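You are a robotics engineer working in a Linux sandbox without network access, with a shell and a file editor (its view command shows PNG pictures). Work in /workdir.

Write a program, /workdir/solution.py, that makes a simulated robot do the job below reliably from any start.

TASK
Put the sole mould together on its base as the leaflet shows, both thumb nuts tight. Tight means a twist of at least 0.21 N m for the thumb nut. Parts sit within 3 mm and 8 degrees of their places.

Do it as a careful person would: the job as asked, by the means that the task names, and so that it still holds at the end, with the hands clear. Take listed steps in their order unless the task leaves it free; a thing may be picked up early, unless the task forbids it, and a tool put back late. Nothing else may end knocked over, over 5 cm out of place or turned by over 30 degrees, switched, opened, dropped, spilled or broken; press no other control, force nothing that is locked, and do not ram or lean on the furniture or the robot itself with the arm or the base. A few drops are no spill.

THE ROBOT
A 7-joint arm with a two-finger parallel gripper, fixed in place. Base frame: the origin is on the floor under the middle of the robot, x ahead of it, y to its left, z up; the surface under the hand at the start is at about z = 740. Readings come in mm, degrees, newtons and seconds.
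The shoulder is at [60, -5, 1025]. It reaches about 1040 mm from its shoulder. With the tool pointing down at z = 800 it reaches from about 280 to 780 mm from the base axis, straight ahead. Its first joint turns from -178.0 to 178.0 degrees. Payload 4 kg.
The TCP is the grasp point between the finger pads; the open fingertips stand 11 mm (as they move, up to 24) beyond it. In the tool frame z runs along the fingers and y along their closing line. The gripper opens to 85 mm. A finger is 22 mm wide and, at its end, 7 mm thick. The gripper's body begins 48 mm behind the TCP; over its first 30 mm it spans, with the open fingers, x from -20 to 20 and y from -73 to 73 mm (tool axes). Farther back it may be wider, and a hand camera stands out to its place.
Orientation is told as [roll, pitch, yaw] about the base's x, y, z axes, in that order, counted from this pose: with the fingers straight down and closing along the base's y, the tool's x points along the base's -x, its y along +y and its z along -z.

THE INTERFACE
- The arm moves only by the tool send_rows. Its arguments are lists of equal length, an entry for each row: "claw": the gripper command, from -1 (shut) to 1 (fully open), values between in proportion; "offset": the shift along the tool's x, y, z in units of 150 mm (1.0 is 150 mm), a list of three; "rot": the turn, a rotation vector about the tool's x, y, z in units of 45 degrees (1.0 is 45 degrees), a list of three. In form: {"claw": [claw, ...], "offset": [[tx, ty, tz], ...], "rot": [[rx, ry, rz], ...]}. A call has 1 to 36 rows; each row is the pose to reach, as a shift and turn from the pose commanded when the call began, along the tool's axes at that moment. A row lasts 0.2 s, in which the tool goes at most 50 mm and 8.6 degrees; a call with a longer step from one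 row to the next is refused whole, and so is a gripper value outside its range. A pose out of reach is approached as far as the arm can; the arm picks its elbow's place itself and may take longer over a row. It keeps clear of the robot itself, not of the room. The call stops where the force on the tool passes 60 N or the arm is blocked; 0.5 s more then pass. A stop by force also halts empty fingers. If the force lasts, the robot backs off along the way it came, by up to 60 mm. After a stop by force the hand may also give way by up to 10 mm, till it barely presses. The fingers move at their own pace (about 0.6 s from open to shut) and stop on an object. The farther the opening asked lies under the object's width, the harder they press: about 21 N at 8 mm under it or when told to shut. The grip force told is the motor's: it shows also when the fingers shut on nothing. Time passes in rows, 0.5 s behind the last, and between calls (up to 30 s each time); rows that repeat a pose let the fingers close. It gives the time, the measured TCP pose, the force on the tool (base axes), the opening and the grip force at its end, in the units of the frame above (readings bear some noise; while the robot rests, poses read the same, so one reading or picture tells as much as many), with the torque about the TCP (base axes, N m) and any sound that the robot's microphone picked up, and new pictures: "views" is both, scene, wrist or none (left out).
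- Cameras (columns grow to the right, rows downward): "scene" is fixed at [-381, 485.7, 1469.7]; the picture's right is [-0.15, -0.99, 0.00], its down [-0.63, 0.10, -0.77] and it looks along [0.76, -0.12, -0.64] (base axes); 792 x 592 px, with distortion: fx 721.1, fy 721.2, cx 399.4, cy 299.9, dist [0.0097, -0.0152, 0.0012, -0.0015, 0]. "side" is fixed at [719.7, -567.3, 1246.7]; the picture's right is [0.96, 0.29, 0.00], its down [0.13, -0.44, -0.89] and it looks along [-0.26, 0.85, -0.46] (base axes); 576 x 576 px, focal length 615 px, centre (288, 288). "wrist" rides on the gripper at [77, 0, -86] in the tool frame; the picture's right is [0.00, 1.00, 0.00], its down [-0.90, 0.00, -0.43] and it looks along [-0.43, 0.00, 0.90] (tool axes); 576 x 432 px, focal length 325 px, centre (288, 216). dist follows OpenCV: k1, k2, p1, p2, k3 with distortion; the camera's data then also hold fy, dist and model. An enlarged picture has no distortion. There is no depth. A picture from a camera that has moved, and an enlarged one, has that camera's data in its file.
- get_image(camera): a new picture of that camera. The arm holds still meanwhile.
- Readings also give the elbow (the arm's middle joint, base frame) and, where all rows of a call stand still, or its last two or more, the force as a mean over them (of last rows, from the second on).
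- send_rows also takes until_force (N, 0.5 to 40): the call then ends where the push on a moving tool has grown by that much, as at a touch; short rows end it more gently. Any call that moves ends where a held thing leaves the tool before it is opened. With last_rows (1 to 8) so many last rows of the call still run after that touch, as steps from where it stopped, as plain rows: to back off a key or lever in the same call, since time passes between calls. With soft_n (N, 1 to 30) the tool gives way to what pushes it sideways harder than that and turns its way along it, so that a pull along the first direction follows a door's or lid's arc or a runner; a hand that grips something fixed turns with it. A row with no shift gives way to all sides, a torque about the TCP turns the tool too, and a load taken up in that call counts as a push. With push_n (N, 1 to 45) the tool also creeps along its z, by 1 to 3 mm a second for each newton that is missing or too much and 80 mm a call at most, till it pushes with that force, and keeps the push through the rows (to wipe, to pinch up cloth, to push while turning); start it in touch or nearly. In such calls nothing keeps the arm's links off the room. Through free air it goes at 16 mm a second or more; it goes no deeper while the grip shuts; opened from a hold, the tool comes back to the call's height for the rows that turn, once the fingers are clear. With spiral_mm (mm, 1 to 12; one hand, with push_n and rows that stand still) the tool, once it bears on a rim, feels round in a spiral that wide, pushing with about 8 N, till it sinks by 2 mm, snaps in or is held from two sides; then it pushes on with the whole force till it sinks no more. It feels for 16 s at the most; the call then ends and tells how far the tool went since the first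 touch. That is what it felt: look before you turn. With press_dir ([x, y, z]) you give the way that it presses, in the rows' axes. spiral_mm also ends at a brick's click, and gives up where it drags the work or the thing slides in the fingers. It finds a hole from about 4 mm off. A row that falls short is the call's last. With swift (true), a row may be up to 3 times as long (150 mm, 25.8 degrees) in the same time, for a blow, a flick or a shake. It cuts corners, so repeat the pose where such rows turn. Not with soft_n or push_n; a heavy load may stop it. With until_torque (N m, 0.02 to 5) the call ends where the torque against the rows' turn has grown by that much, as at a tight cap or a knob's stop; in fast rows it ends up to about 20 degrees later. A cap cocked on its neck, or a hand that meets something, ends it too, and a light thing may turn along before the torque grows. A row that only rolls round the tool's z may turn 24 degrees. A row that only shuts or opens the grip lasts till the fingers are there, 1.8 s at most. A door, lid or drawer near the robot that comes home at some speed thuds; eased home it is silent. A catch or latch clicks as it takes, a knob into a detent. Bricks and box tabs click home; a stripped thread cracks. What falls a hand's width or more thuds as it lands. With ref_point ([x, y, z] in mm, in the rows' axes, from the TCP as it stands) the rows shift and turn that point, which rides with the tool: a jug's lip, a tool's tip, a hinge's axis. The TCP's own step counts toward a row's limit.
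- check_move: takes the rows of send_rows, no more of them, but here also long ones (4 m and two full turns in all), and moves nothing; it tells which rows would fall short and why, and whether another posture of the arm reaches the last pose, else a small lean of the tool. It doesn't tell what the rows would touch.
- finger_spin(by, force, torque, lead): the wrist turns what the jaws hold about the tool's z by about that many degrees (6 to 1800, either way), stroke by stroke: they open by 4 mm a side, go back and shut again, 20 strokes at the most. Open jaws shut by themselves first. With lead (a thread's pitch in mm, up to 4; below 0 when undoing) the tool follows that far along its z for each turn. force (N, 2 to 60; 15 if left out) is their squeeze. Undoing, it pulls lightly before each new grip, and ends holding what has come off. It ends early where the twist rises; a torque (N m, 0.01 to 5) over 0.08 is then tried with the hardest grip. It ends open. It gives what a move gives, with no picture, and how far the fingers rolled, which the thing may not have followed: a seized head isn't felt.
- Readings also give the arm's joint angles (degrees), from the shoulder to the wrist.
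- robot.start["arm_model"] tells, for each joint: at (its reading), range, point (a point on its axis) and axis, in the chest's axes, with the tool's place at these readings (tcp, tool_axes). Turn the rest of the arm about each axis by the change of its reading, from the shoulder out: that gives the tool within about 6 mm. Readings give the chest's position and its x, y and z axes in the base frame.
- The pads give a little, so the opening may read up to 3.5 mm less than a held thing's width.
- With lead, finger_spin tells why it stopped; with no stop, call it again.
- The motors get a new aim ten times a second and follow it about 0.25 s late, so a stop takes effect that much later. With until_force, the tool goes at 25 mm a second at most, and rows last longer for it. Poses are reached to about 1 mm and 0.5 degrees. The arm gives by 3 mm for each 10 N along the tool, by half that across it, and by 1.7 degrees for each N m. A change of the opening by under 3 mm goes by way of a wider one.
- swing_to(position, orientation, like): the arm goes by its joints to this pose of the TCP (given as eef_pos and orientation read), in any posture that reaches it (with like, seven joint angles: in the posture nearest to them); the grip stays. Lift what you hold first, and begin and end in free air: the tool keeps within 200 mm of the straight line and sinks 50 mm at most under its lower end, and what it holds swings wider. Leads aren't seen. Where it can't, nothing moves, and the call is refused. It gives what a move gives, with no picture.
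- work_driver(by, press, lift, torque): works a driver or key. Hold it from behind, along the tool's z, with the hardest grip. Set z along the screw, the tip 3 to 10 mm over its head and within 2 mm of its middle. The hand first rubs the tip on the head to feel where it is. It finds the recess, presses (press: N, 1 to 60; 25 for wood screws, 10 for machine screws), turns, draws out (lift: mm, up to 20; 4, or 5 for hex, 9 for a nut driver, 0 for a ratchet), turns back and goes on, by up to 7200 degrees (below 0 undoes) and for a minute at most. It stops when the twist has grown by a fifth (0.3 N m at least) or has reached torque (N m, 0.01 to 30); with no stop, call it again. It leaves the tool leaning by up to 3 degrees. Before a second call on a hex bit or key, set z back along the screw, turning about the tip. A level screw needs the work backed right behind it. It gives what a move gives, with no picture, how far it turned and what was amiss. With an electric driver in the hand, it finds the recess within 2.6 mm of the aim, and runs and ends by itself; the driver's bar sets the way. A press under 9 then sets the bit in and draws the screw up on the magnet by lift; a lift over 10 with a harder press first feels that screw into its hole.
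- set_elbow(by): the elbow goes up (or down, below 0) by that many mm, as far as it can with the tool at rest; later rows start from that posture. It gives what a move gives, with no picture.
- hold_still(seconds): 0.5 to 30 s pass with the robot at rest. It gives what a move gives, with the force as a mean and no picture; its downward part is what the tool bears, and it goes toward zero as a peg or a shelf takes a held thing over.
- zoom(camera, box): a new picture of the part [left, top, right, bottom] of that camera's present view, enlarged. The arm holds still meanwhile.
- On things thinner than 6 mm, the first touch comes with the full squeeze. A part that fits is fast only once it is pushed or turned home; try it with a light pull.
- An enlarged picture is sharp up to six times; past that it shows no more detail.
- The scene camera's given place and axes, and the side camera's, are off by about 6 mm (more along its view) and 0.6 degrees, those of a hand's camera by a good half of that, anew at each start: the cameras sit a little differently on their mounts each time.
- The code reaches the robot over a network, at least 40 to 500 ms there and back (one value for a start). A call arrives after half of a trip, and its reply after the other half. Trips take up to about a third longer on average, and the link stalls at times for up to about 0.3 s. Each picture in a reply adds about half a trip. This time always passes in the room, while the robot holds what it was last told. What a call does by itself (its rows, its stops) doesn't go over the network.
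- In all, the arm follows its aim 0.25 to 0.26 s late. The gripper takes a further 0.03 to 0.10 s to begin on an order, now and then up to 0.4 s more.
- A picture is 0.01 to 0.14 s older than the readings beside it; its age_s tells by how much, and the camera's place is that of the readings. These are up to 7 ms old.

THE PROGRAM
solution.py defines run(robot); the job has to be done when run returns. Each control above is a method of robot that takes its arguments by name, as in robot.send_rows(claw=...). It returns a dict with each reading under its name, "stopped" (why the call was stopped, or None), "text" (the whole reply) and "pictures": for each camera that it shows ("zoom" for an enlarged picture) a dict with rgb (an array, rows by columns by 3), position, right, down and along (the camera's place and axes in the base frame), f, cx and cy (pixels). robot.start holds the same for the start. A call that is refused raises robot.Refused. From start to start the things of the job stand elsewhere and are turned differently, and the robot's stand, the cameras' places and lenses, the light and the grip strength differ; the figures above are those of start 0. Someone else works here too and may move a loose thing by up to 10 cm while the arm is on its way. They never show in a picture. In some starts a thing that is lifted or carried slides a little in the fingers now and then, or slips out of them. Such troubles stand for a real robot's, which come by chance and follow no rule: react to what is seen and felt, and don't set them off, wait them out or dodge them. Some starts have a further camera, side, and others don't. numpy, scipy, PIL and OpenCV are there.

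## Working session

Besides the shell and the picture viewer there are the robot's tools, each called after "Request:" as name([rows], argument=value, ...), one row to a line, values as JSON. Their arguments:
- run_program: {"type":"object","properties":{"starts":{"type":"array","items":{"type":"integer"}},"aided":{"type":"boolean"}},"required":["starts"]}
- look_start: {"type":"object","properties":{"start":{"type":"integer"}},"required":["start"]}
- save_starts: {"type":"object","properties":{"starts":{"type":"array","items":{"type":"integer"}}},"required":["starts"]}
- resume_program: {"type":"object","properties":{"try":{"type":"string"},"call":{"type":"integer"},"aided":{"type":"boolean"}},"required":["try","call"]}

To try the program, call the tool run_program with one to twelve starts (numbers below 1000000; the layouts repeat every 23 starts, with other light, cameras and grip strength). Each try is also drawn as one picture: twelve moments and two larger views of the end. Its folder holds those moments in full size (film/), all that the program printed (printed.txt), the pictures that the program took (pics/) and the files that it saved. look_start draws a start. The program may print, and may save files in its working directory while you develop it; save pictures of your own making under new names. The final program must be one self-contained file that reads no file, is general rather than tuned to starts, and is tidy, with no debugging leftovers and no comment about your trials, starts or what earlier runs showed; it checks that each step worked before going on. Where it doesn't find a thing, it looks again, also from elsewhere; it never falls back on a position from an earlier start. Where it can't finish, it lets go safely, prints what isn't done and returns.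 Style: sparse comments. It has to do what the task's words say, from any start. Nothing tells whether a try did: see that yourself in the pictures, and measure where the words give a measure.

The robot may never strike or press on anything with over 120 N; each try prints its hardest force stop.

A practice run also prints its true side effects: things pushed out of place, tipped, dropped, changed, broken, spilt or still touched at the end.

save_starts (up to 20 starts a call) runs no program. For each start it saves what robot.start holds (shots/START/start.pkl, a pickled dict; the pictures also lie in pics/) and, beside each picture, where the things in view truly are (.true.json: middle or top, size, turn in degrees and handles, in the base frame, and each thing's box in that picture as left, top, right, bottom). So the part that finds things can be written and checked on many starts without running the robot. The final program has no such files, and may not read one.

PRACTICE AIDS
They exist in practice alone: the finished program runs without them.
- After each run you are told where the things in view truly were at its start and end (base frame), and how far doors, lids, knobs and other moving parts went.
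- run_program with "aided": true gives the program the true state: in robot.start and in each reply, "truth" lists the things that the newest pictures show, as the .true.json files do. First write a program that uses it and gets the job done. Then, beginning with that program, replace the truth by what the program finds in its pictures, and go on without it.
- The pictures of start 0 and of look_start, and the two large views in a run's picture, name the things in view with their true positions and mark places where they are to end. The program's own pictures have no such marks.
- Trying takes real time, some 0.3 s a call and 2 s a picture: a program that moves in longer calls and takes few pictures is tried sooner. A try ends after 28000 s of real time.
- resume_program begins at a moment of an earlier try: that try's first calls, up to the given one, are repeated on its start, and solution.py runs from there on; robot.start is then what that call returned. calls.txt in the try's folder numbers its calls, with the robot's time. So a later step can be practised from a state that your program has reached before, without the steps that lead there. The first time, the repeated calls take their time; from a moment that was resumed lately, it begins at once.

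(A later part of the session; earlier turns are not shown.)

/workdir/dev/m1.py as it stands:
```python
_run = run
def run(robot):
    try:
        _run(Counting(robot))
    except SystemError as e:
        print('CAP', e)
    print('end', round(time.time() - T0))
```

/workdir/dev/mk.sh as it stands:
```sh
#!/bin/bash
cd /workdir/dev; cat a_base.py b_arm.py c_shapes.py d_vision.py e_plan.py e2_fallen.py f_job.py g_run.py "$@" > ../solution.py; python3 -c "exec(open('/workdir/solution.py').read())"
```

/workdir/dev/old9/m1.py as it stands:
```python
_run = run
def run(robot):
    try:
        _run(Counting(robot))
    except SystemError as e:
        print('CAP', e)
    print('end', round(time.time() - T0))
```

```bash
cd /workdir/dev; cat a_base.py b_arm.py c_shapes.py
```

```text
"""Assembles the sole mould as its leaflet shows. Units: mm, degrees, newtons; poses are 4 x 4 matrices."""
from copy import copy
from functools import lru_cache
from itertools import chain, islice, product

import cv2
import numpy as np
from scipy.optimize import least_squares
from scipy.spatial import cKDTree
from scipy.spatial.transform import Rotation

UP = np.array([0.0, 0.0, 1.0])
DOWN = np.diag([-1.0, 1.0, -1.0, 1.0])


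class Trouble(Exception):
    """A step that has failed and may be tried again."""


class Stuck(Exception):
    """A step that can't be done."""


# ---------------------------------------------------------------- geometry

def shift(x=0.0, y=0.0, z=0.0):
    T = np.eye(4)
    T[:3, 3] = x, y, z
    return T


def turn(x=0.0, y=0.0, z=0.0):
    T = np.eye(4)
    T[:3, :3] = cv2.Rodrigues(np.radians([x, y, z]).astype(float))[0]
    return T


def screw(v):
    return shift(*v[:3]) @ turn(*v[3:6])


def unscrew(T):
    return np.r_[T[:3, 3], Rotation.from_matrix(T[:3, :3]).as_rotvec(degrees=True)]


def inv(T):
    return np.linalg.inv(T)


def apply(T, points):
    return np.asarray(points, float) @ T[:3, :3].T + T[:3, 3]


def raised(T, dz):
    return shift(z=dz) @ T


def flat(x, y, z, yaw):
    return shift(x, y, z) @ turn(z=yaw)


def heading(T):
    return np.degrees(np.arctan2(T[1, 0] - T[0, 1], T[0, 0] + T[1, 1]))


def slant(T):
    return np.degrees(np.arccos(np.clip(T[2, 2], -1, 1)))


def wrap(angle):
    return (angle + 180) % 360 - 180


def norm(v):
    return np.linalg.norm(v, axis=-1)


def apart(A, B):
    return norm(A[:2, 3] - B[:2, 3])


# ---------------------------------------------------------------- arm

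SHOULDER = np.array([60.0, 0.0, 1025.0])
UPPER_ARM, FOREARM, HAND = 420.8, 314.4, 309.5


def azimuth(p):
    return np.degrees(np.arctan2(p[1] - SHOULDER[1], p[0] - SHOULDER[0]))


def radius(p):
    return norm(np.asarray(p)[..., :2] - SHOULDER[:2])


def polar(r, angle, z):
    return np.array([SHOULDER[0] + r * np.cos(np.radians(angle)), SHOULDER[1] + r * np.sin(np.radians(angle)), z])


def tool_pose(p, roll, tilt=0.0):
    """Roll 0 has the camera on the far side; a positive tilt swings the fingers toward the camera's side."""
    return flat(*p, azimuth(p) + 180 + roll) @ DOWN @ turn(y=tilt)


def roll_of(T):
    return wrap(heading(T @ DOWN) - azimuth(T[:3, 3]) - 180)


def tip_reach(width):
    return np.sqrt(57.0 ** 2 - (width / 2 - 5.7) ** 2) - 32.7


def posture(T):
    """The wrist's distance from the shoulder and the joint angles with the elbow on top."""
    w = T[:3, 3] - HAND * T[:3, 2] - SHOULDER
    span = norm(w)
    elbow = np.arccos(np.clip((span ** 2 - UPPER_ARM ** 2 - FOREARM ** 2) / (2 * UPPER_ARM * FOREARM), -1, 1))
    base = np.arctan2(w[1], w[0])
    lift = np.arctan2(np.hypot(w[0], w[1]), w[2]) - np.arctan2(FOREARM * np.sin(elbow), UPPER_ARM + FOREARM * np.cos(elbow))
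    M = (turn(z=np.degrees(base)) @ turn(y=np.degrees(lift + elbow)))[:3, :3].T @ T[:3, :3] * [-1, -1, 1]
    wrist = -np.arctan2(M[1, 2], M[0, 2]), np.arccos(np.clip(M[2, 2], -1, 1)), -np.arctan2(M[2, 1], -M[2, 0])
    return span, np.degrees([base, lift, 0, elbow, *wrist])


def strain(T):
    """0 for an easy pose, 1 at the edge of the arm's range, more beyond it."""
    span, joints = posture(T)
    wrist = T[:3, 3] - HAND * T[:3, 2]
    body = min((40 - wrist[0]) / 40, (345 - abs(wrist[1])) / 40)
    return max(0, body, (span - 690) / 34, (300 - span) / 35, (joints[5] - 100) / 13, (abs(joints[6]) - 110) / 50,
               (abs(roll_of(T)) - 110) / 50, (abs(joints[4]) - 45) / 40, (18 - joints[5]) / 14)


def within_reach(T):
    """The pose, drawn in till the arm can take it."""
    wrist = T[:3, 3] - HAND * T[:3, 2] - SHOULDER
    return shift(*wrist[:2] * min(0, np.sqrt(728 ** 2 - wrist[2] ** 2) / norm(wrist[:2]) - 1)) @ T


def ease(poses):
    """The poses after the first, with a short last step, which ends more precisely."""
    back = unscrew(inv(poses[-1]) @ poses[-2])
    return [*poses[1:-1], poses[-1] @ screw(back * 0.5 / max(norm(back[:3]), 2)), poses[-1]]


class Arm:
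    def __init__(self, robot):
        self.robot = robot
        self.opening, self.load = 85.0, 0.0
        self.bias = np.zeros(3)
        self.read(robot.start)
        self.aim = self.pose.copy()
        self.doubt = np.array([0.1, 0.005])
        last = robot.start['joint angles'][6]
        self.roll = last + wrap(roll_of(self.pose) - last)

    def read(self, reply):
        self.reply = reply
        self.pose = np.eye(4)
        self.pose[:3, :3] = Rotation.from_euler('xyz', reply['orientation'], degrees=True).as_matrix()
        self.pose = shift(*reply['eef_pos'] + self.bias) @ self.pose @ DOWN
        self.width = reply['gripper_width']
        self.force = np.array(reply['contact_force'])
        return reply

    def follow(self, poses, opening=None, **options):
        """Runs through the poses; tells whether the tool was stopped on the way."""
        if opening is not None:
            self.opening = float(np.clip(opening, 0, 85))
        while poses:
            steps = [unscrew(inv(self.aim) @ T) for T in poses[:36]]
            count = next((i for i, s in enumerate(steps) if i and norm(s[3:]) > 165), len(steps))
            steps = np.array(steps[:count])
            self.read(self.robot.send_rows(claw=[self.opening / 42.5 - 1] * count, offset=(steps[:, :3] / 150).tolist(),
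                                           rot=(steps[:, 3:] / 45).tolist(), views='none', **options))
            for T in poses[:count]:
                self.roll += wrap(roll_of(T) - self.roll)
            goal, poses = poses[count - 1], poses[count:]
            way = goal[:3, 3] - self.aim[:3, 3]
            self.aim = goal
            if self.width < self.load - 5:
                self.load = 0.0
                self.resync()
                raise Trouble('the part slipped out of the fingers')
            if 'as far along as the tool got' in (self.reply['stopped'] or '') and norm(way) > 0:
                self.aim = shift(*way * (way @ (self.pose[:3, 3] - goal[:3, 3])) / (way @ way)) @ goal
                self.doubt[0] += 0.1
                return True
            error = unscrew(inv(goal) @ self.pose)
            if self.reply['stopped'] or 'out of reach' in self.reply['text'] or norm(error[:3]) > 12 or norm(error[3:]) > 6:
                self.resync()
                return True
            if norm(way) > 0 and not options:
                self.doubt += [0.01 + (norm(way) / 600) ** 2, 0.0003]
                self.blend(0.25 + (min(norm(way), 100) / 150) ** 2)
        return False

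    def blend(self, variance):
        """Readings scatter round the commanded pose, which is not told: keep a running estimate of it."""
        error, scatter = unscrew(inv(self.aim) @ self.pose), np.array([variance, 0.05])
        self.doubt = np.maximum(self.doubt, norm(error.reshape(2, 3)) ** 2 / 3 - 2.5 * scatter)
        gain = self.doubt / (self.doubt + scatter)
        self.aim = self.aim @ screw(np.repeat(gain, 3) * error)
        self.doubt *= 1 - gain

    def agree_with(self, tool):
        """Takes over the tool's place as the hand's camera tells it."""
        change = tool[:3, 3] - self.pose[:3, 3]
        self.bias += change
        self.pose, self.aim = shift(*change) @ self.pose, shift(*change) @ self.aim

    def resync(self):
        self.aim, self.doubt = self.pose.copy(), np.array([1.0, 0.1])
        self.roll += wrap(roll_of(self.pose) - self.roll)

    def line(self, goal, step=30.0, opening=None, **options):
        v = unscrew(inv(self.aim) @ goal)
        n = int(max(norm(v[:3]) / step, norm(v[3:]) / 7.5)) + 1
        return self.follow(ease([self.aim] + [self.aim @ screw(v * k / n) for k in range(1, n + 1)]), opening, **options)

    def grip(self, opening):
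        self.load = 0.0
        self.follow([self.aim] * 2, opening)

    def route(self, goals, step):
        """Poses along straight legs that keep off the shoulder, the tool rolling the way that its last joint allows."""
        def numbers(T, roll):
            return np.r_[T[:3, 3], roll, unscrew(turn(z=-heading(T @ DOWN)) @ T @ DOWN)[3:]]

        def pose(v, nearest):
            p = polar(max(radius(v[:3]), nearest), azimuth(v), v[2])
            return within_reach(flat(*p, azimuth(p) + v[3] + 180) @ turn(*v[4:]) @ DOWN)

        poses, a = [], numbers(self.aim, self.roll + wrap(roll_of(self.aim) - self.roll))
        for goal in goals:
            b = numbers(goal, roll_of(goal))
            for n in range(1, 200):
                leg = [pose(v, min(radius(a), radius(b), 420)) for v in np.linspace(a, b, n + 1)]
                moves = (unscrew(inv(A) @ B) for A, B in zip(leg, leg[1:]))
                if abs(b[3] - a[3]) < 30 * n and all(norm(m[:3]) < step and norm(m[3:]) < 7.5 for m in moves):
                    break
            poses, a = poses + leg[1:], b
        return ease([self.aim] + poses)

    def lift_elbow(self):
        joints = posture(self.pose)[1]
        sag = SHOULDER[2] + UPPER_ARM * np.cos(np.radians(joints[1])) - self.reply['elbow'][2]
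        if sag > 25:
            self.read(self.robot.set_elbow(by=float(min(sag, 200))))

    def contorted(self):
        joints = self.reply['joint angles']
        return abs(joints[2]) > 70 or abs(joints[4]) > 100 or joints[5] < -25

    def swing(self, T):
        """Goes to the pose by the joints, with the elbow on top and the wrist bent down; tells whether there was a way."""
        angles = Rotation.from_matrix((T @ DOWN)[:3, :3]).as_euler('xyz', degrees=True)
        try:
            self.read(self.robot.swing_to(position=T[:3, 3].tolist(), orientation=angles.tolist(), like=posture(T)[1].tolist()))
        except self.robot.Refused:
            return False
        self.roll = roll_of(self.pose)
        self.resync()
        return True


# ---------------------------------------------------------------- parts

def disc(r, x=0.0, y=0.0):
    a = (np.arange(48) + 0.5) * np.pi / 24
    return np.c_[x + r * np.cos(a), y + r * np.sin(a)]


def slab(length, width, r, x=0.0, y=0.0):
    return disc(r, x, y) + np.sign(disc(1)) * [length / 2 - r, width / 2 - r]


def pairs(*numbers):
    return np.reshape(numbers, (-1, 2)).astype(float)


def lifted(xy, z):
    return np.c_[xy, np.full(len(xy), float(z))]


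def trace(polygon):
    """Points spread along a closed polygon, and the outward normals there."""
    sides = np.roll(polygon, -1, 0) - polygon
    ends = np.r_[0, np.cumsum(norm(sides))]
    count = int(np.clip(ends[-1], 20, 70 + ends[-1] / 5))
    at = (np.arange(count) + 0.5) * ends[-1] / count
    i = np.searchsorted(ends, at) - 1
    along = sides[i] / norm(sides[i])[:, None]
    sense = np.sign(cv2.contourArea(polygon.astype(np.float32), True))
    return polygon[i] + along * (at - ends[i])[:, None], sense * along[:, ::-1] * [1, -1]


class Prism:
    """An upright piece of a part; holes are (x, y, radius), marks are polygons on its top alone."""

    def __init__(self, outline, low, high, holes=(), marks=(), shows='top sides foot'):
        self.outline, self.low, self.high, self.shows = outline, low, high, shows
        self.holes = [disc(r, x, y) for x, y, r in holes]
        self.rim = trace(outline)
        self.inner = [trace(p) for p in [*self.holes, *marks]]
        sides = np.roll(outline, -1, 0) - outline
        self.walls = sides[:, ::-1] * [1, -1] / norm(sides)[:, None] * np.sign(cv2.contourArea(outline.astype(np.float32), True))
        self.sharp = (self.walls * np.roll(self.walls, 1, 0)).sum(1) < 0.7
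        self.corners = np.vstack([lifted(outline, low), lifted(outline, high)])
        self.levels = np.linspace(low, high, 2 + int((high - low) / 2.5))

    def edges(self, eye):
        """Points, directions and kinds (0 rim, 1 hole or mark, 2 side) of the edges turned to the eye."""
        (xy, out), far, lines = self.rim, norm(eye), []
        wall = ((eye[:2] - xy) * out).sum(1) * max(self.high - self.low, 6 * (eye[2] < 0.7 * far)) > 1.5 * far
        for name, z, rise, inner in (('top', self.high, eye[2] - self.high, self.inner),
                                     ('foot', self.low, self.low - eye[2], self.inner[:len(self.holes)])):
            if name in self.shows:
                lines.append((xy, out, z, 0) if rise > 0 else (xy[wall], out[wall], z, 2))
            lines += [(p, n, z, 1) for p, n in inner if rise > 0.3 * far]
        rows = [np.column_stack([lifted(p, z), -n[:, 1], n[:, 0], np.tile([0, kind], (len(p), 1))]) for p, n, z, kind in lines]
        if 'sides' in self.shows and norm(eye[:2]) > (0.6 if self.sharp.any() else 0.25) * far:
            facing = ((eye[:2] - self.outline) * self.walls).sum(1) > 0
            uprights = self.outline[(facing != np.roll(facing, 1)) | (facing & self.sharp)]
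            rows += [[(x, y, z, 0, 0, 1, 2) for z in np.arange(self.low + 1, self.high - 0.5, 1.5)] for x, y in uprights]
        return np.vstack([np.zeros((0, 7)), *rows])


class Shape:
    """A kind of part, its origin on its underside. Its face is the prism that it is known by.

    Grips are (x, y, closing direction, width, height of the fingertips); turns counts its equal headings,
    0 for a round part; entry is how high over its seat it meets its guides. The fingertips stand out
    under a thin part, which so has a small drop left when they touch down.
    """

    def __init__(self, name, colour, prisms, grips=(), entry=0, turns=1, face=0, spot=None):
        self.name, self.colour, self.grips, self.entry, self.turns, self.spot = name, colour, grips, entry, turns, spot
        self.face = prisms[face]
        self.prisms = sorted(prisms, key=lambda p: -p.high)
        self.height = self.prisms[0].high
        self.drop = 3.5 if self.height < 6 else 0
        self.reach = max(norm(p.outline).max() for p in prisms)
        grid = np.linspace(-self.reach, self.reach, 25 if self.reach > 50 else 13)
        depth = {(x, y): min([cv2.pointPolygonTest(self.face.outline.astype(np.float32), (x, y), True)] +
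                             [-cv2.pointPolygonTest(h.astype(np.float32), (x, y), True) for h in self.face.holes])
                 for x in grid for y in grid}
        self.skin = np.array([p for p, d in depth.items() if d > 1.2])
        self.corners = np.vstack([p.corners for p in prisms])
        self.middle = np.array([*self.skin.mean(0), self.height / 2])
        self.size = norm(self.corners - self.middle).max()
        self.surface = np.vstack([lifted(self.skin, z) for z in (self.face.low, self.face.high)] +
                                 [lifted(p.rim[0][::2], z) for p in prisms for z in np.linspace(p.low, p.high, 2 + int(p.high - p.low) // 6)])


def sole_piece(name, x, y, outline, holes, grips, entry=12, colour='grey', height=12):
    """A flat part that is given in the base's axes, and its place on the base."""
    prism = Prism(outline - [x, y], 0, height, [(a - x, b - y, r) for a, b, r in holes])
    shape = Shape(name, colour, [prism], [(a - x, b - y, *rest) for a, b, *rest in grips], entry)
    shape.seat = shift(x, y)
    return shape


PIN_HOLES = [(x, y) for x in (-74, 74) for y in (-36, 36)]
STUDS = [(-104, 0), (104, 0)]
DOWELS = [(-61, -2, 18.7), (-47, -2, 18.7), (-27, -7, 8.7), (-3, 6, 8.7), (22, 14, 8.7), (22, -14, 8.7),
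          (51, 13, 8.7), (51, -7, 8.7)]
PLATE = 20.0
PRINTS = {'grey': slab(78, 10, 1, 0, -55.5), 'brass': pairs(104, -43, 104, -57, 124, -50)}

BASE = Shape('base', 'navy', [
    Prism(slab(256, 124, 3), 0, PLATE, [(x, y, 5.3) for x, y in PIN_HOLES], [PRINTS['brass']]),
    *[Prism(disc(3.9, x, y), PLATE, PLATE + 52, shows='') for x, y in STUDS],
    *[Prism(disc(2.5, x, y), PLATE, PLATE + h, shows='') for x, y, h in DOWELS]], spot=(110, -50, 'brass'))
# The base where its brass mark, which tells the toe's end, is out of sight.
ANY_BASE = Shape('base', 'navy', BASE.prisms, face=-1)
HEEL = sole_piece('heel insert', -55, -2, pairs(
    -70.4, 10.7, -72.1, 8.6, -73.7, 5.6, -74.8, 1.8, -75.2, -1.5, -75.1, -3.5, -73.8, -8.6, -72.3, -11.9, -69.9, -14.8,
    -66.9, -17.1, -62.8, -19, -55.6, -20.6, -49.3, -21.1, -34.7, -20.9, -34.7, 15.1, -40.9, 16.5, -48.4, 17.3,
    -51.8, 17.3, -59.2, 16.2, -62.5, 15.4, -67, 13.4),
    [(-61, -2, 3), (-47, -2, 3)], [(-49, -1.9, 90, 38.4, 2.5), (-55, -2, 0, 40.5, 2.5)], 19)
WAIST = sole_piece('waist insert', -15, -3, pairs(
    3, 20, -3.8, 15.7, -7.3, 13.9, -11.1, 12.6, -15, 11.8, -19, 11.6, -22.5, 11.9, -33.3, 14.3, -33.3, -20.9,
    -26.3, -20.9, -18.8, -21.8, -7.7, -23.7, 3, -26.1),
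    [(-27, -7, 3), (-3, 6, 3), (-15, -2, 6.6)], [(-21.5, -4.3, 85, 36, 2.5), (-15.15, -3, 0, 36.3, 2.5)])
BALL = sole_piece('ball insert', 22, 0, pairs(
    39.4, 28.5, 32.8, 28.4, 18.4, 26.6, 13.9, 25.5, 10.3, 24.1, 7.1, 22.5, 4.6, 20.9, 4.6, -26.6, 10.6, -27.9,
    13.8, -28.2, 18.3, -28.2, 33, -26.6, 39.4, -25.2),
    [(22, 14, 3), (22, -14, 3)], [(24, -0.2, 97, 54.7, 2.5), (22, 0, 0, 34.8, 2.5)])
TOE = sole_piece('toe insert', 58, 2, pairs(
    65.7, 22.6, 60.6, 24.8, 55.2, 26.3, 44.1, 28, 41, 28.2, 41, -24.6, 45, -23.1, 51, -20.4, 55.1, -18.3, 58.9, -16,
    62.4, -13.5, 65.9, -10.6, 68.8, -7.6, 71.5, -3.9, 73.7, 1.1, 74.8, 4.7, 75.2, 6.5, 75.2, 9.1, 73.7, 13.9,
    71.8, 17.4, 69.2, 20.3),
    [(51, 13, 3), (51, -7, 3)], [(58.1, 6, 0, 34.2, 2.5), (45.1, 1.3, 81, 52.2, 2.5)])
RED = sole_piece('red side frame', 0, 36, pairs(
    -90, 48, -90, 0.7, -77, 0.7, -75, 6.6, -72.6, 10.6, -68.1, 14.5, -62.1, 17.1, -56.1, 18.2, -48.1, 18.6, -38.1, 17.4,
    -23.1, 13.7, -19.1, 13.3, -15.1, 13.5, -11.2, 14.4, -8.2, 15.6, 6.8, 24.3, 12.9, 26.9, 17.9, 28.1, 34.9, 30.2,
    39.9, 30.3, 55.9, 27.9, 62.9, 25.6, 67, 23.7, 69.9, 21.7, 73.4, 17.8, 75, 14.8, 76.7, 9.8, 76.7, 5.8, 75.6, 0.7,
    90, 0.7, 90, 48),
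    [(-74, 36, 5.8), (74, 36, 5.8)], [(-16, 30.65, 90, 34.7, 14.5)], 36, 'red', 24)
BLUE = sole_piece('blue side frame', 0, -36, pairs(
    90, -48, 90, -0.9, 75, -0.9, 72.9, -5.3, 70.8, -8.3, 67.2, -12.1, 64.4, -14.5, 56.4, -19.8, 44.3, -25.5,
    39.3, -27.2, 33.3, -28.5, 17.2, -30.2, 10.2, -29.6, -3.7, -26.3, -22.8, -23.2, -29.9, -22.9, -51.8, -23.1,
    -55.8, -22.6, -62.8, -21.1, -65.8, -19.8, -70.7, -16.4, -73.3, -13.5, -75.4, -9.5, -76.7, -4.5, -77, -0.9,
    -90, -0.9, -90, -48),
    [(-74, -36, 5.8), (74, -36, 5.8)], [(17, -38.5, 90, 19.2, 14)], 36, 'blue', 24)
CORE = Shape('heel core', 'orange', [Prism(slab(27.6, 19.6, 5), 0, 9, [(-7, 0, 3.1), (7, 0, 3.1)])],
             [(0, 0, 90, 19.6, 2), (0, 0, 0, 27.6, 2)], 7, turns=2)
LID = Shape('lid', 'grey', [
    Prism(slab(236, 96, 4), 0, 8, [(x, y, 5.7) for x, y in PIN_HOLES] + [(x, y, 5.2) for x, y in STUDS]),
    Prism(slab(60, 32, 4), 8, 24, [(0, 0, 5.57)])], [(0, 0, 90, 32, 10.5), (0, 0, 0, 60, 10.5)], 28, turns=2)
PLUG = Shape('size plug', 'brass', [Prism(disc(5.6), 20, 20.8, shows='top'), Prism(disc(5.85), 0.6, 20, shows='sides foot')],
             [(0, 0, 0, 11.8, 13.5)], 12, turns=0)
PIN = Shape('guide pin', 'grey', [Prism(disc(3.6), 48, 51, shows='top'), Prism(disc(5), 2, 48, shows='sides foot')],
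            [(0, 0, 0, 10, 33)], 15, turns=0)
BUSH = Shape('sprue bush', 'brass', [Prism(disc(10.8), 14.8, 25.6, marks=[disc(5.7)]), Prism(disc(4.8), 0.3, 14, shows='sides foot')],
             [(0, 0, 0, 22, 16)], 14, turns=0)
WASHER = Shape('washer', 'grey', [Prism(disc(11), 0, 4, [(0, 0, 4.4)], shows='top foot')],
               [(0, 0, 0, 22, -1.5), (0, 0, 0, 22, 0.7)], 20, turns=0)
NUT = Shape('thumb nut', 'black', [Prism(disc(14.05), 6, 16, [(0, 0, 4.3)]), Prism(disc(10), 0, 6, [(0, 0, 4.3)], shows='foot')],
            [(0, 0, 0, 28, 4)], 10, turns=0)
RACK = Shape('rack', 'wood', [Prism(slab(200, 100, 4), 0, 20, [(75, -25, 6)]),
                              *[Prism(slab(12, 33, 1, x, -25), 20, 27.2, shows='') for x in (-49, 11)]])
INSERTS, FRAMES, REVERSIBLE = (HEEL, WAIST, BALL, TOE), (RED, BLUE), (CORE, WASHER)
RACKED = {PIN: [(x, 25, 4) for x in (-75, -25, 25, 75)], WASHER: [(x, -25, 27.3) for x in (-49, 11)]}

# In the leaflet's order: the part, the part that takes it, and its seat there.
STEPS = [(WAIST, BASE, raised(WAIST.seat, PLATE)), (HEEL, BASE, raised(HEEL.seat, PLATE)),
         (TOE, BASE, raised(TOE.seat, PLATE)), (BALL, BASE, raised(BALL.seat, PLATE)),
         (CORE, BASE, shift(-54, -2, PLATE + 12)), (PLUG, WAIST, shift(0, 1, 0)),
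         *[(PIN, BASE, shift(x, y, 4.9)) for x, y in PIN_HOLES],
         (BLUE, BASE, raised(BLUE.seat, PLATE)), (RED, BASE, raised(RED.seat, PLATE)),
         (LID, BASE, shift(z=PLATE + 24)), (BUSH, LID, shift(z=10)),
         *[(WASHER, BASE, shift(x, y, PLATE + 32)) for x, y in STUDS],
         *[(NUT, BASE, shift(x, y, PLATE + 36)) for x, y in STUDS]]
```

```bash
cd /workdir/dev; ./mk.sh dbg.py m1.py && wc -l ../solution.py && ls /workdir /workdir/runs 2>/dev/null | head -60
```

```text
1902 ../solution.py
/workdir:
dev
pics
runs
shots
solution.py
start0
tmp

/workdir/runs:
002_start0
003_start0
004_start0
005_start0
006_start0
007_start0
008_start0
008_start4
009_start1
009_start10
009_start14
009_start15
009_start19
009_start2
009_start5
009_start7
009_start9
010_start0
011_start0
012_start0
013_start0
014_start0
015_start1
015_start19
015_start2
015_start4
016_start1
017_start1
018_start1
018_start19
018_start2
018_start4
019_start1
019_start24
019_start47
020_start1
020_start47
021_start0
021_start1
021_start10
021_start11
021_start12
021_start13
021_start3
021_start5
021_start6
021_start7
021_start8
021_start9
022_start14
```

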